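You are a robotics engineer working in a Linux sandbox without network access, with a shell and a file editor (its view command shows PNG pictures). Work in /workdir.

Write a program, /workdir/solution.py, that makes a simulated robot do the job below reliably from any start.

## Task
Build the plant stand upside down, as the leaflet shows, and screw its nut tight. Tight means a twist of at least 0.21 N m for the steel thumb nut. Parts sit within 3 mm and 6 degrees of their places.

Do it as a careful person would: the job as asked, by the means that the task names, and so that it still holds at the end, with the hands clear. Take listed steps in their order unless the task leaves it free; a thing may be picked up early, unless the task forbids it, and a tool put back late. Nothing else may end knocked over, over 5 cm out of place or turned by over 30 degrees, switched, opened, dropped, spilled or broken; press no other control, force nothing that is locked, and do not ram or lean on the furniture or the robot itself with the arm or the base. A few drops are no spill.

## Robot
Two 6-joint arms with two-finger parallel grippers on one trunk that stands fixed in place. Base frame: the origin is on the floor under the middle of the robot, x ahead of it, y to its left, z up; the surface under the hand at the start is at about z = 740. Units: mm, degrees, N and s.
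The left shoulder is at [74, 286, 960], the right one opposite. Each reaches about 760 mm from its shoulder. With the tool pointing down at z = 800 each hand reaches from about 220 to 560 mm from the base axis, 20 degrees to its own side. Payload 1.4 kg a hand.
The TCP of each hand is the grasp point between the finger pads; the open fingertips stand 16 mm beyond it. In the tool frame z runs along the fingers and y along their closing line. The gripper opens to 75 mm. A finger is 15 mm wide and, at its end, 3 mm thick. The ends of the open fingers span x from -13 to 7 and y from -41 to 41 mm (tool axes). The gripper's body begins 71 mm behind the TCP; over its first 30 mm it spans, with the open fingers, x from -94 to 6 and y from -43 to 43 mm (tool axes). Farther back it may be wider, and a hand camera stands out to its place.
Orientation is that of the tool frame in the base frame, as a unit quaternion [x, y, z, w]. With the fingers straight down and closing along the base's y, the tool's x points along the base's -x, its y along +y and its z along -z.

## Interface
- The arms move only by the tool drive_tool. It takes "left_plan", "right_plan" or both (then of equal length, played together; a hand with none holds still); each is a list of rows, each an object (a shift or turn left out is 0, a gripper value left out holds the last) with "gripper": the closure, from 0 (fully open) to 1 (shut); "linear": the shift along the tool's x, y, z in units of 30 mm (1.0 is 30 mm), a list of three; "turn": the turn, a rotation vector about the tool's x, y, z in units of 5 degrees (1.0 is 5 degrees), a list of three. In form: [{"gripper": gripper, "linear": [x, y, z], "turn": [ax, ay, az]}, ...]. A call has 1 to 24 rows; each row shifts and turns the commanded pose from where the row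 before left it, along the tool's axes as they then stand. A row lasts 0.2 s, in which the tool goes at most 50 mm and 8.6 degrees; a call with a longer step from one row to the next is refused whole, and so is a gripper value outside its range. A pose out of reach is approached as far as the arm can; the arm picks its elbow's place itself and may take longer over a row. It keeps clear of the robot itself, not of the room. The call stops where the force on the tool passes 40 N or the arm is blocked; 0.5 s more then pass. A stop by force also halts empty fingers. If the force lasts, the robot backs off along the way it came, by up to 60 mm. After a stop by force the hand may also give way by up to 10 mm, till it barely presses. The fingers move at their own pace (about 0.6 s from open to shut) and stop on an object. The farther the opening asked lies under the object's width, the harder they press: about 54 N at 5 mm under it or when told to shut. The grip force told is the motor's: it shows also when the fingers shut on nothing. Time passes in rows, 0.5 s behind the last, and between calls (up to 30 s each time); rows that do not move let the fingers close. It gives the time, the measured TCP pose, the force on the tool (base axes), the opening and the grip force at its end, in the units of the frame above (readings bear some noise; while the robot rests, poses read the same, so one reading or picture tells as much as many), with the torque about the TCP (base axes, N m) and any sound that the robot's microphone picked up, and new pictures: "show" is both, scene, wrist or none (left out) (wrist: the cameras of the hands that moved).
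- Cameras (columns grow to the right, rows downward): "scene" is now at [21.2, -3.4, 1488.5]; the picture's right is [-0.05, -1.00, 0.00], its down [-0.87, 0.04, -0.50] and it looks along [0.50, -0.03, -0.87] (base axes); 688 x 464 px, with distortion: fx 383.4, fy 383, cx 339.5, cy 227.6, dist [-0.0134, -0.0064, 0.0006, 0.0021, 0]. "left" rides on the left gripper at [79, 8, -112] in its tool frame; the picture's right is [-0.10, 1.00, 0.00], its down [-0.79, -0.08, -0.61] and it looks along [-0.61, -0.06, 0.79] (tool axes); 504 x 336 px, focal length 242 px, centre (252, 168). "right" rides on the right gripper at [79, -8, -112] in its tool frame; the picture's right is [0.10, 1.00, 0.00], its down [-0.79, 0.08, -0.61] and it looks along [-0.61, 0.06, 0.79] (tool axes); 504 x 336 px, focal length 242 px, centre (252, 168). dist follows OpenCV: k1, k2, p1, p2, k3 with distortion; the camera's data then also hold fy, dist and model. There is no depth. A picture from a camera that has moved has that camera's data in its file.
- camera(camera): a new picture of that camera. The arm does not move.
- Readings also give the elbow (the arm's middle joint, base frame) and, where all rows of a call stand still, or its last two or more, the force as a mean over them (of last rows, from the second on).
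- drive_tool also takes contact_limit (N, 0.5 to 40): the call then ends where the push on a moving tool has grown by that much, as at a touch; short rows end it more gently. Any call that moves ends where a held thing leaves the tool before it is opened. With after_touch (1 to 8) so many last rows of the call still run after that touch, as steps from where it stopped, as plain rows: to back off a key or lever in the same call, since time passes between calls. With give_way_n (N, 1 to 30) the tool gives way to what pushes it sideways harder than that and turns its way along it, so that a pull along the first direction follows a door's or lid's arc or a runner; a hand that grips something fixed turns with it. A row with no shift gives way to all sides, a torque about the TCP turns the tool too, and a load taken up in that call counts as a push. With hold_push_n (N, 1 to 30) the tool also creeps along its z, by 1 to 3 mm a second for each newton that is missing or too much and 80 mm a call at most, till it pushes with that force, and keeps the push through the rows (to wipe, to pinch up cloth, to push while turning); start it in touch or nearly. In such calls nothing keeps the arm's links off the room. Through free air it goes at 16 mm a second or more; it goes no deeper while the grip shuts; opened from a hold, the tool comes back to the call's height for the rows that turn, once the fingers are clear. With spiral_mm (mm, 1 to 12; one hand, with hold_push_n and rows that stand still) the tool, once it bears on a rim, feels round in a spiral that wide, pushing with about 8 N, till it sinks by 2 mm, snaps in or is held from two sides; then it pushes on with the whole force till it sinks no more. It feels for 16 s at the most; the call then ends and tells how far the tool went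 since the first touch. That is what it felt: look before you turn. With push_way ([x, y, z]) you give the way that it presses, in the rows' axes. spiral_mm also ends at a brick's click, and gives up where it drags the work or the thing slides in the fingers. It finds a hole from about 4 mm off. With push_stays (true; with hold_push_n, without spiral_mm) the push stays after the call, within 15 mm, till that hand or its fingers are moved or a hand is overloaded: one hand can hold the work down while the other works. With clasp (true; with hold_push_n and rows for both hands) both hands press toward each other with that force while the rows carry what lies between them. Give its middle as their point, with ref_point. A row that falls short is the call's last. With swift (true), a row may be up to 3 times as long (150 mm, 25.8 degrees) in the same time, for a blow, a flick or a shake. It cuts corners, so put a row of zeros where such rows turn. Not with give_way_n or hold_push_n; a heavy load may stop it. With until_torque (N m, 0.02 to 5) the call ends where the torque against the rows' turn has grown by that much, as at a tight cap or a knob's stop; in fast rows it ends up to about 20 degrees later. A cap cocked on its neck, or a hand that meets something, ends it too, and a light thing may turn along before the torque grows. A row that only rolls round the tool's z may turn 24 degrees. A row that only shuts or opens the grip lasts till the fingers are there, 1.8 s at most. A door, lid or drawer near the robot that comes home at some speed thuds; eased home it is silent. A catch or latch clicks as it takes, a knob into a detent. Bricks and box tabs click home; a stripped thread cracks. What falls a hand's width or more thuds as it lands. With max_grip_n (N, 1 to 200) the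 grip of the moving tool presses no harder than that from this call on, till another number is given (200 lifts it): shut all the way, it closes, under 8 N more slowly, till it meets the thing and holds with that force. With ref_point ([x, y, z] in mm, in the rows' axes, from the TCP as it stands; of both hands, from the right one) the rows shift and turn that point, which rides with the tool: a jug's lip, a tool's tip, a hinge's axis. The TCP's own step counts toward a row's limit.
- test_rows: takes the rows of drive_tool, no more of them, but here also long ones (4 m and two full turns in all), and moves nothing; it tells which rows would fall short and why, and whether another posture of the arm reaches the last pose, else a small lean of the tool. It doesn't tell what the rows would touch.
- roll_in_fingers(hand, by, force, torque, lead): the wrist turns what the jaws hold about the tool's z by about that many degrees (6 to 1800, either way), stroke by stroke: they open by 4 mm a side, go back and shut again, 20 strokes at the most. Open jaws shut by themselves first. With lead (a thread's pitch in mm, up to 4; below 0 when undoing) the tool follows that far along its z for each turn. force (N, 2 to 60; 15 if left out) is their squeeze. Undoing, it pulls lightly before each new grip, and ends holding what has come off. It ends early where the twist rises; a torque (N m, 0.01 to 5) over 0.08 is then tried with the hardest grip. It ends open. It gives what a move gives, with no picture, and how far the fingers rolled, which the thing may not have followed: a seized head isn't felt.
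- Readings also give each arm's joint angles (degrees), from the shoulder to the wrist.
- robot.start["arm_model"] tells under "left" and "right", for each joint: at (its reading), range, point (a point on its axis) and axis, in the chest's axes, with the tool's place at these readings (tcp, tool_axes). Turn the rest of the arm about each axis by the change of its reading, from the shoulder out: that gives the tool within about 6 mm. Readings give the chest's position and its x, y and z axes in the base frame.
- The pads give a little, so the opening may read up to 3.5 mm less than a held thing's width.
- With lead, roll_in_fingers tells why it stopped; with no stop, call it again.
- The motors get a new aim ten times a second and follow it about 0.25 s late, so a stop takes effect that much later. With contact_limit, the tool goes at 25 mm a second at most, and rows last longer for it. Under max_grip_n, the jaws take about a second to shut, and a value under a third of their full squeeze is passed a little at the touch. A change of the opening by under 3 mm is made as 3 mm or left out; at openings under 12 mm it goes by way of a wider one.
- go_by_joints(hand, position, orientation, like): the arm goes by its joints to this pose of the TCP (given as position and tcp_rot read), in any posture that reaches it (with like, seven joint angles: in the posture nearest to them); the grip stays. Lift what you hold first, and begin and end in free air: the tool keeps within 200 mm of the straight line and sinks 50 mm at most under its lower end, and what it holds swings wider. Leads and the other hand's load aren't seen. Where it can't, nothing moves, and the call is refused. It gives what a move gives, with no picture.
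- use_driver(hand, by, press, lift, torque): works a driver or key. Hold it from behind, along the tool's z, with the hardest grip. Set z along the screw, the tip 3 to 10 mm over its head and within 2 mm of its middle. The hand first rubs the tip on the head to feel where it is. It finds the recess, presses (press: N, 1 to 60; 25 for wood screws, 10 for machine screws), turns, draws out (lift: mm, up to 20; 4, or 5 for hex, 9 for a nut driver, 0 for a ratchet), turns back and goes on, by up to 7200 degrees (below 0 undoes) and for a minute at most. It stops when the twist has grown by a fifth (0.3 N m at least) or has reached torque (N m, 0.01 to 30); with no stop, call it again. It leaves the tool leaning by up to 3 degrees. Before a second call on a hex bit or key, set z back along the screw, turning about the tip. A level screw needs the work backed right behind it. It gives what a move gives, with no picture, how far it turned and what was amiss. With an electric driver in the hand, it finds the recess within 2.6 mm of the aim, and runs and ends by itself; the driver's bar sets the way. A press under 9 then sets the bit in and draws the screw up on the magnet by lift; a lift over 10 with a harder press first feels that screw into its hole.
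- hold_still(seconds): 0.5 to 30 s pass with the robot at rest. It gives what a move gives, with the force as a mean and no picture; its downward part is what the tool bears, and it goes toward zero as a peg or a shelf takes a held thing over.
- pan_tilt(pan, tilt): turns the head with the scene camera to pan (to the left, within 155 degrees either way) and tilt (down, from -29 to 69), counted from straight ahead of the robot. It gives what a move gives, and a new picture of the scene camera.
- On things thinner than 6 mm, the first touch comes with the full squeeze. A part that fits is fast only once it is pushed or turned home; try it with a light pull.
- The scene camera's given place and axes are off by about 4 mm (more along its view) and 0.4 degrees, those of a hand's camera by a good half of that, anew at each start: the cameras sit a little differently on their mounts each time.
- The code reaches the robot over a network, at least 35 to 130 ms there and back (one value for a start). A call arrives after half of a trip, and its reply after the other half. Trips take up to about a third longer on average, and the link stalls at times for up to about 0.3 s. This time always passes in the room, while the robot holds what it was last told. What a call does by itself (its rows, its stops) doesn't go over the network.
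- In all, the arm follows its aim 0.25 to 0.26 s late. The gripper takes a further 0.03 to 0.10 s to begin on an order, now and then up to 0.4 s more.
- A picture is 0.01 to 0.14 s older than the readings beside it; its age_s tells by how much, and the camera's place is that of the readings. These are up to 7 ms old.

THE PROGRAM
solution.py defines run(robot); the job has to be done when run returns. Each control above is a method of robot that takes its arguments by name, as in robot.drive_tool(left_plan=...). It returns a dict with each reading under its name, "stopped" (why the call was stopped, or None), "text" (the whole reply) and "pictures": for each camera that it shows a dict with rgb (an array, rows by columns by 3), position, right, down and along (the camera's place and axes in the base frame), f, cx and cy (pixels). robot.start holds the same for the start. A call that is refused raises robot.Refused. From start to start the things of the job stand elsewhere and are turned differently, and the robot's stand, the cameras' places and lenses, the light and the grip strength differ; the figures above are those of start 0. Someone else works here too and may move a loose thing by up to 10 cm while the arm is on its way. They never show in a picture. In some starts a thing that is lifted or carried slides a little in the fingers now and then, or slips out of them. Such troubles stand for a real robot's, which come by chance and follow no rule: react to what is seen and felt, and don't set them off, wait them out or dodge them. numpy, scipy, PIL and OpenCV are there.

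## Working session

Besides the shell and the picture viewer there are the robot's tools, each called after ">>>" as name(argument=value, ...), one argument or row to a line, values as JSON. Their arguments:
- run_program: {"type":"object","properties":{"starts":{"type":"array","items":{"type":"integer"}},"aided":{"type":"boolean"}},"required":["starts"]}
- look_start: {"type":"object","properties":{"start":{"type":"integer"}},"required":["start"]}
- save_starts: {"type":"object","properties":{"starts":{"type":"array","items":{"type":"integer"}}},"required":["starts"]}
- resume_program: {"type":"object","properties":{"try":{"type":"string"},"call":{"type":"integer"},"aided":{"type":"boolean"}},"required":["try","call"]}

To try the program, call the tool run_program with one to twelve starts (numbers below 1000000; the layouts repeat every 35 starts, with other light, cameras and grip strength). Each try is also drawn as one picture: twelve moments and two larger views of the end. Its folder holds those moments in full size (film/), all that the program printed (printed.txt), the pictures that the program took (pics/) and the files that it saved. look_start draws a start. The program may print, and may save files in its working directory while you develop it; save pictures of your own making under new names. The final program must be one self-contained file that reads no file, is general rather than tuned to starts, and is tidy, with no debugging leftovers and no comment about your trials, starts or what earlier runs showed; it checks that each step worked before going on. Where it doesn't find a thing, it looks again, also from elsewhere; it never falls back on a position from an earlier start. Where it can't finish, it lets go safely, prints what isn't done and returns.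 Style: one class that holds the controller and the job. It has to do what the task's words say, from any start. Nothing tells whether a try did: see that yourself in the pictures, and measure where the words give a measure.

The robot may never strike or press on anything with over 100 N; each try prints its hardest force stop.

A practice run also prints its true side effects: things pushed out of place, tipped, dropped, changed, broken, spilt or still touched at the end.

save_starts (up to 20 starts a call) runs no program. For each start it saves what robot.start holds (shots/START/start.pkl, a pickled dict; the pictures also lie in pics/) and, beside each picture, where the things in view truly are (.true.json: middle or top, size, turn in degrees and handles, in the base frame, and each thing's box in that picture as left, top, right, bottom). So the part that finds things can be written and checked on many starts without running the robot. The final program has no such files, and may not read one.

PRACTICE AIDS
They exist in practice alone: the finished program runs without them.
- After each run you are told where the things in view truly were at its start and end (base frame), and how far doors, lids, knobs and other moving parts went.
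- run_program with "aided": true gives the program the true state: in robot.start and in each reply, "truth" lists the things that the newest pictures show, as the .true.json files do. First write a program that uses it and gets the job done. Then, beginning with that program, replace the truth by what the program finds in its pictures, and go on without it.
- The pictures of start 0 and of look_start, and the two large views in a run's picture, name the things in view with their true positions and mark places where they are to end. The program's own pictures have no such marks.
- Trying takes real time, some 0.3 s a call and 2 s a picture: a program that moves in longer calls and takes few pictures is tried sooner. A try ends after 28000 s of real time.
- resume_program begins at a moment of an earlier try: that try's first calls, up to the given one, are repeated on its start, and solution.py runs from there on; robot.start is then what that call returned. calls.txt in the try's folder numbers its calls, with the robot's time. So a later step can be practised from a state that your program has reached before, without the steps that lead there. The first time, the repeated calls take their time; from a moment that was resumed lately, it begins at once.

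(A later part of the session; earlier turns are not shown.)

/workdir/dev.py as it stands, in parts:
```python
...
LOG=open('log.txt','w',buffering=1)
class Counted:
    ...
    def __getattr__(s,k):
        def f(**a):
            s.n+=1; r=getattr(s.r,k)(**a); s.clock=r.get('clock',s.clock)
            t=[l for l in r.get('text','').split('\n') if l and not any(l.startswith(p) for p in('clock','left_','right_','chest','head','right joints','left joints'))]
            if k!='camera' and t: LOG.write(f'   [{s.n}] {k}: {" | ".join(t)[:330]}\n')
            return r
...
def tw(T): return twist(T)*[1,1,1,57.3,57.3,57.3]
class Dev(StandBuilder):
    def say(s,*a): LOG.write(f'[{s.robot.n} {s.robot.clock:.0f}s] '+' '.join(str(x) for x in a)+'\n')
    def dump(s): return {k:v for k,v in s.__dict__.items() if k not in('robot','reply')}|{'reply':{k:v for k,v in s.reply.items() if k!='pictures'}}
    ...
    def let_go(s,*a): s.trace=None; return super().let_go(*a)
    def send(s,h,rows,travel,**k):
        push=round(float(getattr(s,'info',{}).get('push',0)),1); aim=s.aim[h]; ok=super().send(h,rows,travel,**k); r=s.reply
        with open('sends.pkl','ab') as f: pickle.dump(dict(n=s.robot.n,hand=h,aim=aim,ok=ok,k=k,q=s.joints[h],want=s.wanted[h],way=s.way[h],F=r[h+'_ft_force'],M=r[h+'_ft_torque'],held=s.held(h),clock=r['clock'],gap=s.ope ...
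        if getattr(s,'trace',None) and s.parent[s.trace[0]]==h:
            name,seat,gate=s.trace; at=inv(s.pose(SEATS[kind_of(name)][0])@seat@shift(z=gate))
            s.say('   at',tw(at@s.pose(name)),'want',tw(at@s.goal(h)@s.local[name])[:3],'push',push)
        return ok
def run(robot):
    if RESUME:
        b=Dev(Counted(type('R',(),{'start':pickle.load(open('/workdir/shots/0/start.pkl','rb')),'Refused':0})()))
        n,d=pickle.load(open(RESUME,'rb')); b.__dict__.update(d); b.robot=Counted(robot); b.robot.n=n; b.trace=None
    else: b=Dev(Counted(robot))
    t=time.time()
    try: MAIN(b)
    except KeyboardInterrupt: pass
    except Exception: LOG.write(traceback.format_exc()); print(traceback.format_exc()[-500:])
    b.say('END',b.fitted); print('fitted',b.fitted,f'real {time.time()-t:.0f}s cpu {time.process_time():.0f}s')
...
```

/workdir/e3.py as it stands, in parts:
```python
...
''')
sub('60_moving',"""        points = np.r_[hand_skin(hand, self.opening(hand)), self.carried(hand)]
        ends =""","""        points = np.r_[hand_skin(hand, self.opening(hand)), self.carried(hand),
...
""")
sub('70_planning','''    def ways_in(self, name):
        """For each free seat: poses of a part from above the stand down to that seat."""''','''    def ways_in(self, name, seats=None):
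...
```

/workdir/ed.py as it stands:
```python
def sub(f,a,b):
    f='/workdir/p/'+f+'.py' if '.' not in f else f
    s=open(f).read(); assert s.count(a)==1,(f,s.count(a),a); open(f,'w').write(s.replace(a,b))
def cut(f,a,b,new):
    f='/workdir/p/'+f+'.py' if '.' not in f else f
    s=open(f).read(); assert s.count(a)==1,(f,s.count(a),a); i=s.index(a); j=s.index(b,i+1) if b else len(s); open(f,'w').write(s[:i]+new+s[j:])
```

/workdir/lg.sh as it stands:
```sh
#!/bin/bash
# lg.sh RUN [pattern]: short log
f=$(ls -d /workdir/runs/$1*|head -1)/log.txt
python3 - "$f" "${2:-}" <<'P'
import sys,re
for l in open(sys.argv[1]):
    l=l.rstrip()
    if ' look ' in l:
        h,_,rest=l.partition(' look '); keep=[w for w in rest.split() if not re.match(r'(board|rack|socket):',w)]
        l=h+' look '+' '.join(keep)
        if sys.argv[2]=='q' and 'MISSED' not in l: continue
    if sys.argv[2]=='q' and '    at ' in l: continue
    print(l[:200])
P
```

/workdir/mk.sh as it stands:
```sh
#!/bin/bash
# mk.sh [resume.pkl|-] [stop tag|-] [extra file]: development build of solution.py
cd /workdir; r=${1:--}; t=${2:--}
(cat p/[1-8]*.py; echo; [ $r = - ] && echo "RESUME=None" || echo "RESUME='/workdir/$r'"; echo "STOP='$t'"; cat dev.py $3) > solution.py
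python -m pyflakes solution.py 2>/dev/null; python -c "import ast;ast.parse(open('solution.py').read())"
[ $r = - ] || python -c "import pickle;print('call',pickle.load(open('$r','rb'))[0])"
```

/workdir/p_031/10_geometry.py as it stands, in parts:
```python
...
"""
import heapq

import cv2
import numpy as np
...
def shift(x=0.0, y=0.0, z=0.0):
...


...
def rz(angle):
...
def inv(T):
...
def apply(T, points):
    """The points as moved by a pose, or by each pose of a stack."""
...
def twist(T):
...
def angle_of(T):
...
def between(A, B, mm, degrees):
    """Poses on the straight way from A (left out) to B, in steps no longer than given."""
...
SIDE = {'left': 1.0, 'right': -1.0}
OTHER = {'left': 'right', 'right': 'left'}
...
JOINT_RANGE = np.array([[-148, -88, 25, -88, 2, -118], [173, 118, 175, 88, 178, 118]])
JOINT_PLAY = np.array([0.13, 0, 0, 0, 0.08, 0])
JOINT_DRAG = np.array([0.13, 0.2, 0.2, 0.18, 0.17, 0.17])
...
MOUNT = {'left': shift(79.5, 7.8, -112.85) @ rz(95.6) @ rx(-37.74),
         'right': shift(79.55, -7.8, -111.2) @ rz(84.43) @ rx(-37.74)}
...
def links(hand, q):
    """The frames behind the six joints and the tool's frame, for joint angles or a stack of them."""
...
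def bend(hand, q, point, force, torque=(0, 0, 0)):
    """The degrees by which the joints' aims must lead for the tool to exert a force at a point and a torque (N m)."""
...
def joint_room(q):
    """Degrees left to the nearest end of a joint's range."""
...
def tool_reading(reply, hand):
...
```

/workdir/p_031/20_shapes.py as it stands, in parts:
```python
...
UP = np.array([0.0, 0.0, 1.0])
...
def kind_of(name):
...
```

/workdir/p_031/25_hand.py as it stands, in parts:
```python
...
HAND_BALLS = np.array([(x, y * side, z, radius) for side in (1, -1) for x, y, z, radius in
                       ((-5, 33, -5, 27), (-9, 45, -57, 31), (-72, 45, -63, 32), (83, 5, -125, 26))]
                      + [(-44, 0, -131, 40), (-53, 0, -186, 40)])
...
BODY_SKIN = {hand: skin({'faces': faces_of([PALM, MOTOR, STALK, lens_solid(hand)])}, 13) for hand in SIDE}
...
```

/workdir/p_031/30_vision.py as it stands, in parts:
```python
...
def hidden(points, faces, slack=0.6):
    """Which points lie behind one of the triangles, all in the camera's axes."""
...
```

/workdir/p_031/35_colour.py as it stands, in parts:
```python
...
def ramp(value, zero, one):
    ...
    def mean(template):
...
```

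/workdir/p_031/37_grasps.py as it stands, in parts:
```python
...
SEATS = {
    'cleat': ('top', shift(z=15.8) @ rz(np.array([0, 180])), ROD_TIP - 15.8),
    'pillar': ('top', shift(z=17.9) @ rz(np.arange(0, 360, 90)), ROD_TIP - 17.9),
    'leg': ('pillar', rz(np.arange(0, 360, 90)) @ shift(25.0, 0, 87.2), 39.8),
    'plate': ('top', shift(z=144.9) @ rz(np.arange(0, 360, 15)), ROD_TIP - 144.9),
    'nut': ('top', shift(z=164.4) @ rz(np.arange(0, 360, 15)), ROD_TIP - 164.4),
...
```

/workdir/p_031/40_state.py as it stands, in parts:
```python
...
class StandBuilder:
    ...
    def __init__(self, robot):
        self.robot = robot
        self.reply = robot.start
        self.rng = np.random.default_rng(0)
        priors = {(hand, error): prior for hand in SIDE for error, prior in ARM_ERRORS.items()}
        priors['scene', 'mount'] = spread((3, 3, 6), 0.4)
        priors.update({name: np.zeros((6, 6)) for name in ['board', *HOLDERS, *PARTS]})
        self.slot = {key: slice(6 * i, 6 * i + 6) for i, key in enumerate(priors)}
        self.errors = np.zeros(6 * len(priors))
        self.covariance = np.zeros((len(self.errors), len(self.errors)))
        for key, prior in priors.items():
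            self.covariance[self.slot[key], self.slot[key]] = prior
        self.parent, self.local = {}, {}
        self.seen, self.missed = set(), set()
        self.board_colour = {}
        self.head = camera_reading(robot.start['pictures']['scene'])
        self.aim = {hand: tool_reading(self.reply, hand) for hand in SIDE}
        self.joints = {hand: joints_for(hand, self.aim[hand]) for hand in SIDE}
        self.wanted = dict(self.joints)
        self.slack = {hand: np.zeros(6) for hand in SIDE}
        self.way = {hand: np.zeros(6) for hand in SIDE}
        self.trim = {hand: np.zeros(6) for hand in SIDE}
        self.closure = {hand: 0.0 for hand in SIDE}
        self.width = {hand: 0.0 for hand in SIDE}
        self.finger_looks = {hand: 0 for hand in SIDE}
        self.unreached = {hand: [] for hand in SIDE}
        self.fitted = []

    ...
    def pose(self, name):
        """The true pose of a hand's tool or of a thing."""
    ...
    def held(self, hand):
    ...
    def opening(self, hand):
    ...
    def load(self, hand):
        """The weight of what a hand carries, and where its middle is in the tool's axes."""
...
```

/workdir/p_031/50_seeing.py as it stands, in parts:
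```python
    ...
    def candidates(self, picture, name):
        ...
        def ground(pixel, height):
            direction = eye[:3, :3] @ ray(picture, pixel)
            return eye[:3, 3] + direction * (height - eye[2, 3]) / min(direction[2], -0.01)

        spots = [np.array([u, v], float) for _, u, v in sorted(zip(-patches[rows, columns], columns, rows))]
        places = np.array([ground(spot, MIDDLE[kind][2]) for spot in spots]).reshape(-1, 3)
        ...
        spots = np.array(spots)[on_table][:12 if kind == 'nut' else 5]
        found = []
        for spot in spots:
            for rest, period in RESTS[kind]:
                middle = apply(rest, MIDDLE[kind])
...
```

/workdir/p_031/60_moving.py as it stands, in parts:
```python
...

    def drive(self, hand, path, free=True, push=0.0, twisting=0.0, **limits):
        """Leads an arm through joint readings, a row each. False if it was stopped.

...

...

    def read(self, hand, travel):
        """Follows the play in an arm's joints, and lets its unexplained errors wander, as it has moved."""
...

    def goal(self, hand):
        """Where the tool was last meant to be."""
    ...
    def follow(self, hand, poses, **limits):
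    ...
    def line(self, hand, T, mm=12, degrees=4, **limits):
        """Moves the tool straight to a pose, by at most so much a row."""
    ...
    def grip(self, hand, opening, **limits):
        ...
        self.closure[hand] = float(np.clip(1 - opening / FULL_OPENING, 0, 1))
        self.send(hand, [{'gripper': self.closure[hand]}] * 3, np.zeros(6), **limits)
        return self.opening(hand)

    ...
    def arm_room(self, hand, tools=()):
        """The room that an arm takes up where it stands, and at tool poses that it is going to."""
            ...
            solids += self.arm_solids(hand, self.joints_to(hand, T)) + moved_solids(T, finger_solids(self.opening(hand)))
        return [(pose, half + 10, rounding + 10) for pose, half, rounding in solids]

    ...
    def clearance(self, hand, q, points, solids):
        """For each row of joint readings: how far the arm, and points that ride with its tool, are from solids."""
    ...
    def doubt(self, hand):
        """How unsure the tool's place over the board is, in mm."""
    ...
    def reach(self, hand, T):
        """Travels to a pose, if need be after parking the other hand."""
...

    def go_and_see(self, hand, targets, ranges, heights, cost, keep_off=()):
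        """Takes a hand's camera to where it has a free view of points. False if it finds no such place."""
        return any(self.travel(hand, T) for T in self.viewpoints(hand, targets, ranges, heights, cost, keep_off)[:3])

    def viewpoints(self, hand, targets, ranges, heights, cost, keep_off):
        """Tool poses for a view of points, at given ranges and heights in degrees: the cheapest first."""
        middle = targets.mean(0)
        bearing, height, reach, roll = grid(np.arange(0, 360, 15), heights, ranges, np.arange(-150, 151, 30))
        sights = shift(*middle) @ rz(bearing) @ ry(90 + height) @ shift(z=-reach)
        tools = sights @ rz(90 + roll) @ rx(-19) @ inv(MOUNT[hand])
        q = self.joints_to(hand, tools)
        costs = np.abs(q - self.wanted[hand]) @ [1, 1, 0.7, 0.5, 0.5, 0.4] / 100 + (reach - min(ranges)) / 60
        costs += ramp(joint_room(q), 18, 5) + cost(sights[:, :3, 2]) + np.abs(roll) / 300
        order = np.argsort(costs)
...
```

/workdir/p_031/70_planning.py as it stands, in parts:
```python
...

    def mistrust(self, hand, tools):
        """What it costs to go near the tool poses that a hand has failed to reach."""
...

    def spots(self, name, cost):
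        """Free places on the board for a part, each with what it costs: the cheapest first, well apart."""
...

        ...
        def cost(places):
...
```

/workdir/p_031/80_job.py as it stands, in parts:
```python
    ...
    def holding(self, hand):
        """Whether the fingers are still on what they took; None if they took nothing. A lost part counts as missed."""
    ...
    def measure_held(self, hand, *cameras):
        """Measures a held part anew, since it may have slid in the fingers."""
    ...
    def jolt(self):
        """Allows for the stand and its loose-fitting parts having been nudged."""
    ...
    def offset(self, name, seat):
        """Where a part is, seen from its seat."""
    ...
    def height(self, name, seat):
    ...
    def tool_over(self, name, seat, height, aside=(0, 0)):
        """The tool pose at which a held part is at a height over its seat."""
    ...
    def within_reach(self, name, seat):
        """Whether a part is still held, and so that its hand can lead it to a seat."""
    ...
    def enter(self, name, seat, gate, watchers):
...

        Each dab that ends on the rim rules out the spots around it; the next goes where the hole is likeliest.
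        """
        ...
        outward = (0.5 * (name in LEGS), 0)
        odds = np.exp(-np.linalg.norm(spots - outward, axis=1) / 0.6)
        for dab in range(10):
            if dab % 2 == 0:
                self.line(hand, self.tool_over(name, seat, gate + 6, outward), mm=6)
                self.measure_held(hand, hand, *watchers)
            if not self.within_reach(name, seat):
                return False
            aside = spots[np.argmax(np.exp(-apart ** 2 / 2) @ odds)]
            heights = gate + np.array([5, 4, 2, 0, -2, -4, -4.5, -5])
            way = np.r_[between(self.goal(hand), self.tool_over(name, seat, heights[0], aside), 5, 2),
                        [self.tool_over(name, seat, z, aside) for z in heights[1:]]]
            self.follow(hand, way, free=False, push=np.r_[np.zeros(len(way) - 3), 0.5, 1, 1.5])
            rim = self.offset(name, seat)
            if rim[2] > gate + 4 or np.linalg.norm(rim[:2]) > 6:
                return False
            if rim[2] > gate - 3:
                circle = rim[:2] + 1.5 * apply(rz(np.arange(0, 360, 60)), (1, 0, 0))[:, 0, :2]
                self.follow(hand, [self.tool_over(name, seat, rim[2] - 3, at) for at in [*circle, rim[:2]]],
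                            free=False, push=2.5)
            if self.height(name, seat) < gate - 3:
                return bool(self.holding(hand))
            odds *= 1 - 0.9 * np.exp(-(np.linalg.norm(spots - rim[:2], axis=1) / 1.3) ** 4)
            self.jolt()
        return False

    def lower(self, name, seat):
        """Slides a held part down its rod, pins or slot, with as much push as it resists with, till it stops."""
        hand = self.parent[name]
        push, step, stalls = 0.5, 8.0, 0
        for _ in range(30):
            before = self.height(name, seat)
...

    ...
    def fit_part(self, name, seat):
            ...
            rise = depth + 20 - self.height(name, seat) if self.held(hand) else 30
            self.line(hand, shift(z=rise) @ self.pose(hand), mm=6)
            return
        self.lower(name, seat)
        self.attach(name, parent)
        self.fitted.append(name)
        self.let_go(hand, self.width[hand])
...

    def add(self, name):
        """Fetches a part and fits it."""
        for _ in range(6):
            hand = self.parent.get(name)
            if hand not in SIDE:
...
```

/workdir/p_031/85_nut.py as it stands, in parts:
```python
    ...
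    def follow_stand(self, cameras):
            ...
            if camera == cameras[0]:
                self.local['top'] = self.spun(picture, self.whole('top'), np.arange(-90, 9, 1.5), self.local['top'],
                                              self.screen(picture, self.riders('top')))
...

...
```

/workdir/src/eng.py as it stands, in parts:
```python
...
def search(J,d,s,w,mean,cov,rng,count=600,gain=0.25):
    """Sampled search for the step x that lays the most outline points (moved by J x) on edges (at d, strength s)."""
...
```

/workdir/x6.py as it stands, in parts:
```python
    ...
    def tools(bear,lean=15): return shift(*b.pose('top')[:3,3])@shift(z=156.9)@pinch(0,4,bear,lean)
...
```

```bash
cd /workdir; for r in runs/031*; do echo $r; tail -n 3 $r/printed.txt | cut -c1-200; done; grep -h "SLID" runs/031*/log.txt runs/02[23]*/log.txt | cut -c1-120; grep -h "out of reach\|fall short" runs/*/log.txt | cut -c1-300 | sort -u -k2 | head -12; grep -h -i "left the tool\|thud" runs/*/log.txt | cut -c1-250 | head
```

```text
runs/031_start72
fitted ['cleat', 'pillar', 'leg1', 'leg2', 'leg3', 'leg4', 'plate', 'nut'] real 1462s cpu 106s
runs/031_start73
RuntimeError: the leg2 is not fitted

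fitted ['cleat', 'pillar', 'leg1'] real 425s cpu 56s
runs/031_start74
RuntimeError: the pillar is not fitted

fitted ['cleat'] real 101s cpu 26s
runs/031_start77
fitted ['cleat', 'pillar', 'leg1', 'leg2', 'leg3', 'leg4', 'plate', 'nut'] real 1300s cpu 111s
[388 638s] SLID nut right [ -2.6  -0.2   2.4   1.5 -14.   -0.3]
[392 649s] SLID nut left [ 1.2  0.1 -2.1 -1.9 13.6  0.2]
[80 152s] SLID pillar left [ 4.8  0.   5.8  0.3 -1.6 -0. ]
[148 266s] SLID leg2 right [-0.1 -0.1  3.4  0.2  0.9  0.4]
[188 302s] SLID leg2 right [ 1.1 -0.3 -1.8  0.2  0.   0.5]
[197 311s] SLID leg2 right [ 0.9 -0.2 -1.6  0.2  0.1  0.4]
[203 320s] SLID leg2 right [ 0.4 -0.4 -3.7  1.1 -3.2  1. ]
[249 375s] SLID leg2 right [ 3.1 -0.4 -0.1  0.3  5.6  0.2]
[258 385s] SLID leg2 right [ 2.9 -0.5  0.1  0.3  5.   0.4]
[302 506s] SLID leg4 right [-0.3 -0.4 -0.9 -0.7 -2.2  0.3]
[190 315s] SLID leg3 right [10.5 -0.3 21.5 -0.5  2.2  0.8]
[243 399s] SLID leg4 right [ 4.  -0.   6.5 -0.2  5.6  0.4]
   [562] drive_tool: left hand out of reach, approached as far as the arm can: row 1 (row 1: the arm can't take that pose from this posture; short by 0.0 mm and 3.0 degrees)
   [406] drive_tool: left hand out of reach, approached as far as the arm can: row 1 (row 1: the arm can't take that pose from this posture; short by 0.0 mm and 4.0 degrees)
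   [39] drive_tool: left hand out of reach, approached as far as the arm can: row 1 (row 1: the arm would meet the robot's body; short by 13.0 mm and 1.0 degrees)
   [22] drive_tool: left hand out of reach, approached as far as the arm can: row 1 (row 1: the arm would meet the robot's body; short by 4.0 mm and 2.0 degrees)
   [34] drive_tool: left hand out of reach, approached as far as the arm can: row 1 (row 1: the arm would meet the robot's body; short by 5.0 mm and 2.0 degrees)
   [26] drive_tool: left hand out of reach, approached as far as the arm can: row 1 (row 1: the arm would meet the robot's body; short by 6.0 mm and 2.0 degrees)
   [44] drive_tool: left hand out of reach, approached as far as the arm can: row 1 (row 1: the arm would meet the robot's body; short by 6.0 mm and 3.0 degrees)
   [40] drive_tool: left hand out of reach, approached as far as the arm can: row 1 (row 1: the arm would meet the robot's body; short by 7.0 mm and 4.0 degrees)
   [29] drive_tool: left hand out of reach, approached as far as the arm can: row 12 (row 12: the arm would meet the robot's body; short by 2.0 mm and 6.0 degrees)
   [30] drive_tool: left hand out of reach, approached as far as the arm can: row 2 (row 2: the arm would meet the robot's body; short by 2.0 mm and 6.0 degrees)
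   [33] drive_tool: left hand out of reach, approached as far as the arm can: row 3 (row 3: the arm would meet the robot's body; short by 3.0 mm and 1.0 degrees)
   [25] drive_tool: left hand out of reach, approached as far as the arm can: row 4 (row 4: the arm would meet the robot's body; short by 13.0 mm and 5.0 degrees)
   [584] drive_tool: stopped in row 3 (right hand): the held thing left the tool; the commanded pose is now the measured one
```

```bash
cd /workdir; ./lg.sh 031_start77 q | grep -v "MARK\|nut at\|stroke\|out of reach" | cut -c1-150; grep -rh "fall short" runs/*/printed.txt | cut -c1-260 | sort -u | shuf -n 8 --random-source=solution.py
```

```text
[0 0s] find top True [519.2 -15.4 752.1] yaw 91 tilt 0 board:0.58/150/0 top:0.77/186/1
[3 8s] find top True [520.6 -14.  755.2] yaw 91 tilt 1 top:0.79/229/0
[3 8s] find cleat True [344.2 109.8 752.3] yaw 85 tilt 0 cleat:0.91/119/0
[3 8s] find pillar True [366.5 339.5 752.2] yaw 37 tilt 0 pillar:0.82/137/0
[3 8s] find plate True [529.4 136.  752.1] yaw 1 tilt 0 plate:0.85/61/0
[3 8s] find nut True [345.  244.7 752.2] yaw 1 tilt 0 nut:0.88/29/0
[20 48s] find cleat True [345.6 109.3 752.9] yaw 85 tilt 0 cleat:0.94/296/0
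[23 59s] find top True [522.5 -15.  753. ] yaw 91 tilt 0 top:0.72/448/0
[23 59s] move stand [522.5 -15.  753. ] 91 -> [423.1 -47.4 752.6] 76
[23 59s] take top right lean 40 [ -4.5   4.5 166.8]
[30 67s]  took True gap 7.0 [-1.1 -0.  -1.3  0.  -0.2 -0.2]
[39 77s]  stand at [422.2 -45.  752.8] 76
[39 77s] take cleat left lean 30 [ 5.   0.  21.4]
[46 86s]  took True gap 43.4 [ 0.   0.   0.4 -0.   0.   0. ]
[60 115s] enter cleat True
[67 121s] cleat seated at [-0.3 -0.5  0.4]
[71 133s] find pillar True [368.  335.6 752.9] yaw 36 tilt 0 pillar:0.84/368/0
[71 133s] take pillar left lean 45 [ -3.5   3.5 101.7]
[77 142s]  took True gap 50.4 [ 0.9  0.  -0.4 -0.   0.  -0. ]
[118 210s] enter pillar False
[130 234s] enter pillar True
[143 251s] pillar seated at [ 0.1 -0.1  0.4]
[143 251s] take leg1 right lean 26 [22.6  0.  29. ]
[152 263s]  took True gap 13.2 [ 1.1 -0.   0.8 -0.   0.2  0. ]
[164 287s] enter leg1 True
[174 297s] leg1 seated at [-0.7 -0.6  0.3]
[174 297s] take leg2 right lean 26 [22.6  0.  29. ]
[185 311s]  took True gap 13.4 [-0.4 -0.   1.   0.  -0.1  0. ]
[210 353s] enter leg2 True
[219 362s] leg2 seated at [-0.4 -0.5 -1.2]
[223 373s] find top True [422.2 -44.2 752.9] yaw 76 tilt 0 top:0.65/285/0 cleat:0.83/165/2 pillar:0.76/245/3 leg1:0.87/77/6 leg2:0.78/12/1
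[223 373s] move stand [422.2 -44.2 752.9] 76 -> [422.4 -43.9 752.9] 16
[223 373s] take top right lean 20 [ -3.    1.7 167.4]
[230 384s]  took True gap 6.8 [-0.7  0.  -0.7 -0.  -0.2 -0.2]
[239 395s]  stand at [423.1 -42.6 752.9] 16
[239 395s] take leg3 right lean 22 [23.3  0.  39. ]
[245 404s]  took True gap 13.2 [-0.4  0.  -0.2 -0.  -0.1  0. ]
[250 416s] TRAVEL FAILED left [366.5 -53.6 898.9]
[256 430s] enter leg3 True
[265 439s] leg3 seated at [-0.6 -1.9 -0.8]
[270 452s] find top True [422.7 -42.3 753.1] yaw 16 tilt 0 top:0.65/223/0 cleat:0.90/143/0 pillar:0.89/179/2 leg1:0.86/69/1 leg2:0.81/85/3 leg3:0.98/1
[270 452s] move stand [422.7 -42.3 753.1] 16 -> [422.3 -42.5 753.2] -74
[270 452s] take top right lean 20 [ -1.7  -3.  167.4]
[277 464s]  took True gap 6.8 [-1.5  0.  -1.  -0.  -0.1 -0.2]
[286 476s]  stand at [423.3 -40.9 752.9] -74
[286 476s] take leg4 right lean 18 [19.9  0.  36.3]
[293 486s]  took True gap 13.4 [ 0.7 -0.   1.   0.   0.   0. ]
[302 506s] SLID leg4 right [-0.3 -0.4 -0.9 -0.7 -2.2  0.3]
[304 509s] enter leg4 True
[313 519s] leg4 seated at [-0.5 -0.  -0. ]
[317 531s] find plate True [530.8 136.  751.6] yaw 1 tilt 1 plate:0.84/150/0
[317 531s] take plate left lean 30 [-5.   0.  21.4]
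[324 540s]  took True gap 19.6 [-0.6  0.  -0.7 -0.2  0.  -0.1]
[363 600s] enter plate True
[372 609s] plate seated at [-0.5 -0.6  0.1]
[376 618s] find nut True [346.8 243.3 752.8] yaw 0 tilt 0 nut:0.78/61/1
[376 618s] take nut left lean 30 [-1.3 -4.8 20.9]
[383 628s]  took True gap 28.4 [-1.1  0.  -0.2  0.  -0.1 -0.1]
[393 646s] enter nut True
[399 650s] nut seated at [ 0.4 -0.1  0.3]
[424 694s] look right doubt 0.5 top:0.58/66/0 cleat:0.14/80/2 WIDE-cleat:0.22/88/10 pillar:0.85/101/2 leg1:0.86/175/2 leg2:0.92/38/1 leg3:0.64/141/18 
[425 694s] look left doubt 0.3 pillar:0.70/71/2 leg1:0.82/93/0 leg2:0.79/143/2 leg4:0.72/135/20 plate:0.66/59/0 nut:0.68/40/1 MISSED cleat
[435 712s] look right doubt 0.5 top:0.59/64/0 cleat:0.13/80/1 WIDE-cleat:0.15/79/2 pillar:0.86/108/2 leg1:0.86/174/2 leg2:0.91/37/1 leg3:0.65/140/5 le
[436 712s] look left doubt 0.3 pillar:0.71/73/0 leg1:0.83/95/0 leg2:0.82/143/1 leg4:0.73/135/13 plate:0.66/55/0 nut:0.69/39/1 MISSED cleat
[506 828s] look right doubt 0.4 top:0.59/63/0 cleat:0.18/87/11 WIDE-cleat:0.20/87/2 pillar:0.86/106/2 leg1:0.77/212/8 leg2:0.55/147/9 leg3:0.89/30/1 l
[507 828s] look left doubt 0.3 pillar:0.72/74/4 leg1:0.71/136/6 leg3:0.79/144/2 leg4:0.80/95/10 plate:0.65/56/0 nut:0.65/36/1 MISSED cleat
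[518 847s] look right doubt 0.4 top:0.62/63/0 cleat:0.17/88/7 WIDE-cleat:0.17/93/3 pillar:0.85/108/1 leg1:0.80/212/5 leg2:0.64/147/14 leg3:0.92/33/1 l
[519 847s] look left doubt 0.3 pillar:0.71/74/2 leg1:0.70/136/7 leg3:0.79/144/0 leg4:0.79/95/3 plate:0.62/56/0 nut:0.61/38/2 MISSED cleat
[608 983s] END ['cleat', 'pillar', 'leg1', 'leg2', 'leg3', 'leg4', 'plate', 'nut']
{'stopped': None, 'text': "left hand would fall short: row 2, 3, 4, 5 (row 2: the arm would meet the robot's body; short by 11.0 mm and 5.0 degrees; another posture of the arm reaches the last pose)", 'left hand would fall short': "row 2, 3, 4, 5 (row 2: the a
{'stopped': None, 'text': 'left hand would fall short: row 1 (row 1: joint 4 at its end (1 is at the shoulder); short by 288.0 mm and 0.0 degrees; no clear posture reaches the last pose from here)', 'left hand would fall short': 'row 1 (row 1: joint 4 at its e
{'stopped': None, 'text': "left hand would fall short: row 2, 3, 4 (row 2: the arm would meet the robot's body; short by 71.0 mm and 0.0 degrees; no clear posture reaches the last pose from here)", 'left hand would fall short': "row 2, 3, 4 (row 2: the arm wou
```

```bash
cd /workdir; cat > fx1.py <<'E'
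from ed import *
cut('60_moving','    def drive(self','    def read(self','''    def lead(self, hand, q, way, push=0.0):
        """The degrees by which an arm's aims must lead its joints: for their friction, the load and a downward push."""
        weight, middle = self.load(hand)
        point = self.local[self.held(hand)][:3, 3] if self.held(hand) else np.zeros(3)
        return (self.trim[hand] + way * (JOINT_DRAG + JOINT_PLAY) + bend(hand, q, middle, weight * UP)
                + bend(hand, q, point, -push * UP))

    def drive(self, hand, path, free=True, push=0.0, **limits):
        """Leads an arm through joint readings, a row each, pushing down by so many N. False if it did not get there.

        In free air, what the arm falls short by is added to later aims.
        """
        aim, before, way, steps = self.aim[hand], self.wanted[hand], self.way[hand], []
        for q, force in zip(path, np.broadcast_to(push, len(path))):
            way = np.clip(way + (q - before) / 0.15, -1, 1)
            led = np.clip(q + self.lead(hand, q, way, force), JOINT_RANGE[0] + 0.3, JOINT_RANGE[1] - 0.3)
            steps += [(part, q, way) for part in between(aim, links(hand, led)[6], 48, 8.4)]
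            aim, before = steps[-1][0], q
        if not all(self.send(hand, steps[first:first + 24], **limits) for first in range(0, len(steps), 24)):
            return False
        if free:
            short = self.wanted[hand] + self.way[hand] * JOINT_PLAY - self.joints[hand]
            self.trim[hand] = np.clip(self.trim[hand] + 0.35 * short, -1.5, 1.5)
        return True

    def rows(self, hand, aims):
        """The plan that takes a hand's commanded pose through these poses."""
        steps = [twist(inv(a) @ b) for a, b in zip([self.aim[hand], *aims], aims)]
        return {hand + '_plan': [{'linear': list(step[:3] / 30), 'turn': list(np.degrees(step[3:]) / 5),
                                  'gripper': self.closure[hand]} for step in steps]}

    def rows_in_reach(self, hand, aims):
        """Through how many of these poses the robot would let an arm go."""
        fault = re.search(r'fall short: row (\\d+)', self.robot.test_rows(**self.rows(hand, aims))['text'])
        return int(fault[1]) - 1 if fault else len(aims)

    def send(self, hand, steps, **limits):
        """Runs steps (aim, wanted joints, their way) as far as they are in reach. False if that is not all the way."""
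        aims, wanted, ways = zip(*steps)
        count = self.rows_in_reach(hand, aims) if self.crowded(hand, np.array(wanted)) else len(aims)
        if not count:
            return False
        self.reply = self.robot.drive_tool(**self.rows(hand, aims[:count]), **limits)
        travel = np.abs(np.diff([self.wanted[hand], *wanted[:count]], axis=0)).sum(0)
        self.aim[hand], self.wanted[hand], self.way[hand] = steps[count - 1]
        self.read(hand, travel)
        if self.reply['stopped']:
            self.aim[hand], self.wanted[hand] = tool_reading(self.reply, hand), self.joints[hand]
        elif 'out of reach' in self.reply['text']:
            self.wanted[hand] = self.joints[hand]
            self.aim[hand] = links(hand, self.joints[hand] + self.lead(hand, self.joints[hand], 0))[6]
        else:
            return count == len(aims)
        return False

    def crowded(self, hand, q):
        """Whether the robot might stop an arm on its way through these joint readings, short of itself."""
        points = np.r_[HAND_BALLS[:, :3], BODY_SKIN[hand][::8]]
        return self.clearance(hand, q, points, self.arm_room(OTHER[hand])).min() < 38

''')
sub('60_moving',"self.send(hand, [{'gripper': self.closure[hand]}] * 3, np.zeros(6), **limits)","self.send(hand, [(self.aim[hand], self.wanted[hand], self.way[hand])] * 3, **limits)")
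sub('10_geometry','import heapq\n','import heapq\nimport re\n')
sub('60_moving','return [(pose, half + 10, rounding + 10) for pose, half, rounding in solids]','return [(pose, half + 24, rounding + 24) for pose, half, rounding in solids]')
sub('85_nut','np.arange(-90, 9, 1.5)','np.arange(-42, 9, 1.5)')
s=open('dev.py').read()
a=s.index('    def send(s,h,rows'); b=s.index('def run(robot)')
s=s[:a]+'''    def send(s,h,steps,**k):
        push=round(float(getattr(s,'info',{}).get('push',0)),1); ok=super().send(h,steps,**k); r=s.reply
        with open('sends.pkl','ab') as f: pickle.dump(dict(n=s.robot.n,hand=h,aim=s.aim[h],ok=ok,k=k,q=s.joints[h],want=s.wanted[h],way=s.way[h],F=r[h+'_ft_force'],M=r[h+'_ft_torque'],held=s.held(h),clock=r['clock'],gap=s.opening(h),info=s.__dict__.pop('info',None)),f)
        if getattr(s,'trace',None) and s.parent[s.trace[0]]==h:
            name,seat,gate=s.trace; at=inv(s.pose(SEATS[kind_of(name)][0])@seat@shift(z=gate))
            s.say('   at',tw(at@s.pose(name)),'want',tw(at@s.goal(h)@s.local[name])[:3],'push',push)
        return ok
'''+s[b:]
s=s.replace("if k!='camera' and t: LOG","if k!='camera' and t and t!=['every row is in reach']: LOG")
open('dev.py','w').write(s)
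E
python fx1.py; head -20 runs/031_start77/calls.txt | cut -c1-120; grep -c test_rows runs/0[12]*/calls.txt | grep -v ":0"; grep "   at\|look" runs/031_start77/log.txt | awk -F'[][ ]' '$2>=78 && $2<=131' | cut -c1-170
```

```text
1 3.9 s drive_tool
2 6.5 s drive_tool
3 7.6 s pan_tilt
4 13.6 s drive_tool
5 13.7 s camera
6 18.8 s drive_tool
7 18.8 s camera
8 23.2 s drive_tool
9 23.2 s camera
10 28.8 s drive_tool
11 30.6 s drive_tool
12 33.0 s drive_tool
13 33.1 s camera
14 35.9 s drive_tool
15 36.0 s camera
16 40.6 s drive_tool
17 40.6 s camera
18 44.9 s drive_tool
19 48.4 s drive_tool
20 48.5 s camera
runs/019_start44/calls.txt:2
runs/020_start44/calls.txt:3353
[79 144s] look left doubt 0.5 board:0.84/41/0 socket:0.92/49/2 top:0.66/53/1 cleat:0.84/17/1 pillar:0.63/417/3 plate:0.83/71/0 
[81 148s] look left doubt 0.7 board:0.80/19/1 rack:0.68/86/1 pillar:0.70/422/0 leg2:0.63/25/1 leg3:0.51/41/0 WIDE-leg3:0.54/42/3 leg4:0.68/51/0 
[83 154s] look right doubt 0.6 board:0.89/53/1 socket:0.87/109/0 top:0.86/59/2 pillar:0.80/219/2 leg1:0.92/42/1 leg2:0.86/30/2 plate:0.89/61/0 nut:0.94/14/0 
[84 156s]    at [ 1.4  1.   5.6  0.1 -0.   0. ] want [ 0.  -0.2  6.1] push 0.0
[85 156s] look left doubt 0.6 board:0.86/21/0 rack:0.68/99/0 pillar:0.72/426/1 leg1:0.59/26/0 leg2:0.58/24/0 leg3:0.53/35/2 leg4:0.67/44/0 
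[86 156s] look right doubt 0.5 board:0.87/55/1 socket:0.87/109/1 top:0.88/54/1 pillar:0.79/213/5 leg1:0.91/44/2 leg2:0.82/30/4 plate:0.89/61/0 nut:0.91/14/1 
[87 159s]    at [ 1.1 -1.2 -0.2 -0.3 -0.6 -0.1] want [ 0.  -0.1 -5. ] push 1.5
[88 161s]    at [ 0.7 -1.  -0.3  0.1 -0.1 -0.1] want [ 1.1 -1.3 -3.2] push 2.5
[89 164s]    at [ 1.4 -1.4 -0.3 -0.1 -0.5 -0.1] want [ 0.  -0.1 -5. ] push 1.5
[90 166s]    at [ 1.4 -1.6 -0.   0.1 -0.2 -0.1] want [ 1.4 -1.5 -3.3] push 2.5
[91 167s]    at [-0.4 -0.5  3.6  0.1  0.1 -0.1] want [ 0.  -0.1  6. ] push 0.0
[92 167s] look left doubt 0.6 board:0.83/22/1 rack:0.66/102/0 pillar:0.72/423/0 leg1:0.53/31/0 leg2:0.59/16/1 leg3:0.53/33/0 leg4:0.65/41/0 
[93 167s] look right doubt 0.5 board:0.88/55/0 socket:0.86/109/0 top:0.88/53/0 pillar:0.78/212/2 leg1:0.93/44/0 leg2:0.86/30/1 plate:0.89/60/0 nut:0.95/14/0 
[94 170s]    at [ 0.8 -2.9 -0.2 -0.3 -0.6 -0.5] want [ 0. -0. -5.] push 1.5
[95 172s]    at [ 0.7 -3.7  0.  -0.1 -0.2 -0.3] want [ 0.8 -2.9 -3.2] push 2.5
[96 175s]    at [ 1.2 -1.7  0.2 -0.4 -0.4 -0.2] want [ 0. -0. -5.] push 1.5
[97 177s]    at [ 0.7 -2.1 -0.1 -0.1  0.3 -0.2] want [ 1.2 -1.7 -2.8] push 2.5
[98 178s]    at [ 0.4 -0.7  6.1 -0.1  0.2 -0.1] want [ 0. -0.  6.] push 0.0
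[99 178s] look left doubt 0.6 board:0.85/21/0 rack:0.72/98/0 pillar:0.73/415/0 leg1:0.53/30/0 leg3:0.53/33/0 leg4:0.71/41/0 
[100 178s] look right doubt 0.5 board:0.88/55/0 socket:0.88/109/0 top:0.88/54/0 pillar:0.78/213/2 leg1:0.92/45/0 leg2:0.88/30/0 plate:0.90/60/0 nut:0.95/14/0 
[101 182s]    at [ 2.3 -0.4 -0.4 -0.5 -0.5  0. ] want [ 0.   0.4 -5. ] push 1.5
[102 183s]    at [ 2.3 -0.6 -0.1 -0.3 -0.  -0. ] want [ 2.3 -0.4 -3.4] push 2.5
[103 186s]    at [ 3.  -0.9  0.5 -0.5 -0.7  0.2] want [-0.4  0.  -5. ] push 1.5
[104 188s]    at [ 3.  -0.6  0.  -0.   0.  -0. ] want [ 3.  -0.9 -2.5] push 2.5
[105 189s]    at [ 0.5 -0.7  5.3  0.   0.3  0. ] want [0. 0. 6.] push 0.0
[106 189s] look left doubt 0.6 board:0.86/22/0 rack:0.67/98/0 pillar:0.74/414/0 leg1:0.57/30/0 leg3:0.56/33/0 leg4:0.70/39/1 
[107 189s] look right doubt 0.5 board:0.88/55/0 socket:0.87/109/0 top:0.90/54/0 pillar:0.78/212/1 leg1:0.93/45/0 leg2:0.89/30/0 plate:0.90/60/0 nut:0.96/14/0 
[108 193s]    at [ 0.6 -1.9  0.1 -0.5 -0.4 -0.2] want [-0.4 -0.1 -5. ] push 1.5
[109 195s]    at [ 0.6 -2.5 -0.2 -0.2  0.  -0.2] want [ 0.6 -1.9 -2.9] push 2.5
[110 197s]    at [ 2.3 -2.   0.  -0.5 -0.6 -0.1] want [-0.   0.3 -5. ] push 1.5
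[111 199s]    at [ 1.8 -2.6  0.1 -0.2  0.2 -0.1] want [ 2.3 -2.1 -3. ] push 2.5
[112 200s]    at [-1.9 -0.6  1.4  0.1  0.6 -0.1] want [-0. -0.  6.] push 0.0
[113 200s] look left doubt 0.6 board:0.83/22/0 rack:0.64/99/0 pillar:0.72/421/0 leg1:0.55/32/0 leg3:0.56/31/1 leg4:0.67/34/0 
[114 200s] look right doubt 0.4 board:0.88/55/0 socket:0.88/109/0 top:0.93/50/0 pillar:0.78/210/2 leg1:0.93/45/0 leg2:0.89/30/0 plate:0.90/60/0 nut:0.96/14/0 
[115 204s]    at [-0.1 -1.3 -0.1 -0.4 -0.5 -0.1] want [ 0.   0.3 -5. ] push 1.5
[116 206s]    at [-0.  -1.7  0.  -0.2  0.1  0.2] want [-0.1 -1.3 -3.1] push 2.5
[117 208s]    at [ 1.1 -1.5  0.5 -0.4 -0.5  0.1] want [ 0.   0.3 -5. ] push 1.5
[118 210s]    at [ 0.6 -1.7 -0.   0.   0.2  0. ] want [ 1.1 -1.5 -2.5] push 2.5
[119 212s]    at [ 2.7 -3.  26.3 -0.3 -0.3  0.1] want [ 0.6 -1.7 20. ] push 0.0
[121 218s]    at [ 0.6 -2.1 30.2 -0.2 -0.1  0.1] want [ 0. -0. 28.] push 0.0
[122 218s] look left doubt 0.6 board:0.81/19/0 rack:0.67/81/0 pillar:0.71/425/0 leg1:0.66/23/1 leg2:0.49/22/0 leg3:0.58/32/0 leg4:0.63/44/0 
[124 223s] look right doubt 0.5 board:0.87/53/1 socket:0.86/109/0 top:0.89/63/1 pillar:0.79/225/2 leg1:0.93/45/0 leg2:0.86/32/1 plate:0.89/60/0 nut:0.93/15/0 
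[125 226s]    at [-0.5 -0.8  5.2  0.1  0.2  0.1] want [ 0.  -0.   6.1] push 0.0
[126 226s] look left doubt 0.6 board:0.83/22/0 rack:0.65/97/0 pillar:0.72/419/1 leg1:0.56/31/0 leg3:0.55/32/1 leg4:0.69/39/0 
[127 226s] look right doubt 0.5 board:0.88/53/0 socket:0.88/109/0 top:0.92/57/1 pillar:0.79/213/2 leg1:0.92/45/0 leg2:0.90/32/0 plate:0.89/60/0 nut:0.92/15/0 
[128 230s]    at [ 0.4 -1.3  0.  -0.6 -0.4 -0.2] want [ 0.  -0.1 -5. ] push 1.5
[129 232s]    at [ 0.1 -1.5 -0.4 -0.4  0.  -0.2] want [ 0.4 -1.3 -3. ] push 2.5
[130 234s]    at [-0.8  1.8 -6.7  0.   0.2 -0.2] want [ 0.   0.3 -5. ] push 1.5
[131 235s]    at [ -0.5   1.7 -17.3   0.    0.2   0. ] want [  0.   -0.  -14.6] push 0.5
```

```bash
cd /workdir; cat > fx2.py <<'E'
from ed import *
cut('60_moving','    def go_and_see(self','        middle = targets.mean(0)','''    def go_and_see(self, hand, targets, ranges, heights, cost, keep_off=()):
        """Takes a hand's camera to where it has a free view of points. False if it finds no such place."""
        for _ in range(4):
            T = self.viewpoint(hand, targets, ranges, heights, cost, keep_off)
            if T is None or self.travel(hand, T):
                return T is not None
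            self.failed[hand].append(T)
        return False

    def viewpoint(self, hand, targets, ranges, heights, cost, keep_off):
        """The best tool pose for a view of points, at given ranges and heights in degrees. None if there is none."""
''')
sub('60_moving',"costs += ramp(joint_room(q), 18, 5) + cost(sights[:, :3, 2]) + np.abs(roll) / 300","costs += ramp(joint_room(q), 18, 5) + cost(sights[:, :3, 2]) + np.abs(roll) / 300 + self.mistrust(hand, tools, 4)")
cut('60_moving','        found = []\n        for first in range(0, len(order), 30):',None,'''        best = (np.inf, None)
        for first in range(0, len(order), 30):
            some = order[first:first + 30]
            if costs[some[0]] > best[0]:
                break
            for i in some[self.clearance(hand, q[some], points, solids) > min(18 + 1.5 * self.doubt(hand), 39)]:
                view = inv(tools[i] @ MOUNT[hand])
                faces = apply(view, screen)
                covered = hidden(apply(view, targets), faces[faces[..., 2].min(1) > 5], 30).mean()
                best = min(best, (costs[i] + 4 * covered, tools[i]), key=lambda item: item[0])
        return best[1]

''')
cut('70_planning','    def mistrust(self','    def spots(','''    def mistrust(self, hand, tools, width=1):
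        """What it costs to go near the tool poses at which a hand has failed."""
        result = np.zeros(len(tools))
        for T in self.failed[hand]:
            apart = inv(T) @ tools
            result += 2 * np.exp(-(np.linalg.norm(apart[:, :3, 3], axis=1) / 30 + angle_of(apart) / 20) / width)
        return result

''')
import glob
for f in glob.glob('p/*.py'):
    s=open(f).read(); open(f,'w').write(s.replace('self.unreached','self.failed'))
cut('80_job','        odds = np.exp(-np.linalg.norm(spots - outward','    def lower(','''        odds = np.exp(-np.linalg.norm(spots - outward, axis=1) / 0.6)
        drifts = [np.zeros(2)]
        for dab in range(6):
            if dab % 2 == 0:
                if not self.line(hand, self.tool_over(name, seat, gate + 6, outward), mm=6):
                    return False
                self.measure_held(hand, hand, *watchers)
            if not self.within_reach(name, seat):
                return False
            aside = spots[np.argmax(np.exp(-apart ** 2 / 2) @ odds)] - np.mean(drifts, 0)
            heights = gate + np.array([5, 4, 2, 0, -2, -4, -4.5, -5])
            way = np.r_[between(self.goal(hand), self.tool_over(name, seat, heights[0], aside), 5, 2),
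                        [self.tool_over(name, seat, z, aside) for z in heights[1:]]]
            arrived = self.follow(hand, way, free=False, push=np.r_[np.zeros(len(way) - 3), 0.5, 1, 1.5])
            rim = self.offset(name, seat)
            if not arrived or rim[2] > gate + 4 or np.linalg.norm(rim[:2]) > 6:
                return False
            drifts.append(rim[:2] - aside)
            odds *= 1 - 0.9 * np.exp(-(np.linalg.norm(spots - rim[:2], axis=1) / 1.3) ** 4)
            if rim[2] > gate - 3:
                middle = spots[np.argmax(np.exp(-apart ** 2 / 2) @ odds)] - np.mean(drifts, 0)
                circle = middle + 3.2 * apply(rz(np.arange(0, 360, 45)), (1, 0, 0))[:, 0, :2]
                self.follow(hand, [self.tool_over(name, seat, rim[2] - 3, at) for at in [*circle, middle, middle]],
                            free=False, push=np.r_[np.ones(8), 2.5, 2.5])
            if self.height(name, seat) < gate - 3:
                return bool(self.holding(hand))
            self.jolt()
        return False

''')
sub('80_job','Each dab that ends on the rim rules out the spots around it; the next goes where the hole is likeliest.','''Each dab that ends on the rim rules out the spots around it, and shows how far the arm drifts on its way
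        down. The part is then rubbed round the spot where the hole is likeliest, and the next dab goes there.''')
sub('80_job','''            self.line(hand, shift(z=rise) @ self.pose(hand), mm=6)
            return
''','''            self.line(hand, shift(z=rise) @ self.pose(hand), mm=6)
            for watcher in watchers:
                self.failed[watcher].append(self.pose(watcher))
            return
''')
sub('80_job','''        """Fetches a part and fits it."""
''','''        """Fetches a part and fits it."""
        self.failed = {hand: [] for hand in SIDE}
''')
E
python fx2.py; ./mk.sh; export OMP_NUM_THREADS=1 OPENBLAS_NUM_THREADS=1; cat g2.py | head -40; ./lg.sh 031_start74 q | cut -c1-150 | head -40
```

```text
from lib import *
from truth import truth
NAMES={'round stand top':'top','maple cleat':'cleat','turned pillar':'pillar','brass leg plate':'plate','steel thumb nut':'nut','leg holder':'rack','pillar holder':'socket','plant stand board':'board'}
def true_world(i):
    T=truth(i%35); W={}
    for n,k in NAMES.items():
        for t in T.get(n,[])[:1]:
            c=t['centre']; yaw=t['yaw']+(90 if k in('rack','socket','board') else 0); h=t['size'][2]
            W[k]=shift(*c)@rz(yaw)@shift(z=h/2 if k=='board' else -h/2); W[k+'_tilt']=t['tilt']
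    if 'board' not in W:
        a,b=W['rack'][:3,3],W['socket'][:3,3]; yaw=np.degrees(np.arctan2(*(b-a)[1::-1])-np.arctan2(544,81)); W['board']=shift(*a)@rz(yaw)@inv(HOLDERS['rack'])
    return W
if __name__=='__main__':
  rng=np.random.default_rng(0); D={}
  for i in range(35):
    W=true_world(i); pic=start(i)['pictures']['scene']; C=inv(camera_reading(pic)); img=np.log(pic['rgb'].astype(float)+8)
    def col(P):
        uv=project(pic,apply(C,P)); uv=np.round(uv[in_picture(pic,uv)]).astype(int); return img[uv[:,1],uv[:,0]]
    B=col(apply(W['board'],rng.uniform([-150,-390,0],[150,390,0],(3000,3)))); B=B[np.argsort(B[:,0]-B[:,1])[:1200]]; b=np.median(B,0)
    ft=lambda c:np.r_[c[0]-c[1],c[2]-c[1],c[1]]
    s=f'{i:2d} board {ft(b)} '
    for k,P in dict(top=rng.uniform([-50,-50,16],[50,50,16],(99,3)),cleat=rng.uniform([20,-12,18],[35,12,18],(30,3)),plate=ring(19,3,20),nut=ring(8,17)).items():
        if k in W:
            c=col(apply(W[k],P))
            if len(c): s+=f'{k} {ft(np.median(c,0)-b)} '
    s+=f"table {ft(np.median(col(apply(W['board'],rng.uniform([-150,410,-12],[150,460,-12],(99,3)))),0)-b)}"
    if i%2==0: print(s)
[0 0s] find top True [429.2  85.6 751.7] yaw 90 tilt 0 board:0.81/145/3 top:0.74/209/0
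[3 6s] find top True [429.   85.8 752.7] yaw 90 tilt 0 top:0.75/210/0
[3 6s] find cleat True [268.5 273.6 751.7] yaw 0 tilt 0 cleat:0.79/94/1
[3 6s] find pillar True [413.6 365.4 767.3] yaw -173 tilt 86 pillar:0.78/125/0
[3 6s] find plate True [537.9 271.4 751.6] yaw -1 tilt 0 plate:0.88/48/0
[3 6s] find nut True [401.9 503.2 738.3] yaw -0 tilt 0 nut:0.92/20/0
   [17] drive_tool: right hand out of reach, approached as far as the arm can: row 16 (row 16: joint 4 at its end (1 is at the shoulder); short by 8.0
[17 38s] TRAVEL FAILED right [ 264.2 -476.7 1010. ]
[17 38s] MARK begun
[19 40s] find cleat True [271.1 272.7 752. ] yaw 0 tilt 0 cleat:0.99/198/0
[19 40s] take cleat left lean 25 [58.2  0.  21.3]
[30 53s]  took True gap 43.3 [ 0.8  0.   2.1  0.   0.4 -0. ]
[32 55s] MARK cleat_held
[38 71s] MARK cleat_gate
[42 76s] enter cleat True
[49 83s] cleat seated at [ 0.  -0.1  0.2]
[49 83s] MARK cleat_done
[54 94s] find pillar True [416.  364.4 770.7] yaw -169 tilt 86 pillar:0.85/310/0
[56 97s] find pillar True [416.3 364.4 770.5] yaw -171 tilt 86 pillar:0.84/283/0
[58 101s] find pillar True [416.4 364.4 770.4] yaw -171 tilt 86 pillar:0.84/284/0
[60 104s] find pillar True [416.3 364.4 770.4] yaw -171 tilt 86 pillar:0.85/283/0
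[62 108s] find pillar True [416.4 364.2 770.4] yaw -171 tilt 86 pillar:0.83/285/0
[64 112s] find pillar True [416.6 364.4 770.3] yaw -171 tilt 86 pillar:0.84/287/0
Traceback (most recent call last):
  File "solution.py", line 2114, in run
    try: MAIN(b)
         ~~~~^^^
  File "solution.py", line 2118, in MAIN
    def MAIN(b): b.build()
                 ~~~~~~~^^
  File "solution.py", line 1937, in build
    self.add(name)
    ~~~~~~~~^^^^^^
  File "solution.py", line 1926, in add
    raise RuntimeError(f'the {name} is not fitted')
RuntimeError: the pillar is not fitted
[64 112s] END ['cleat']
```

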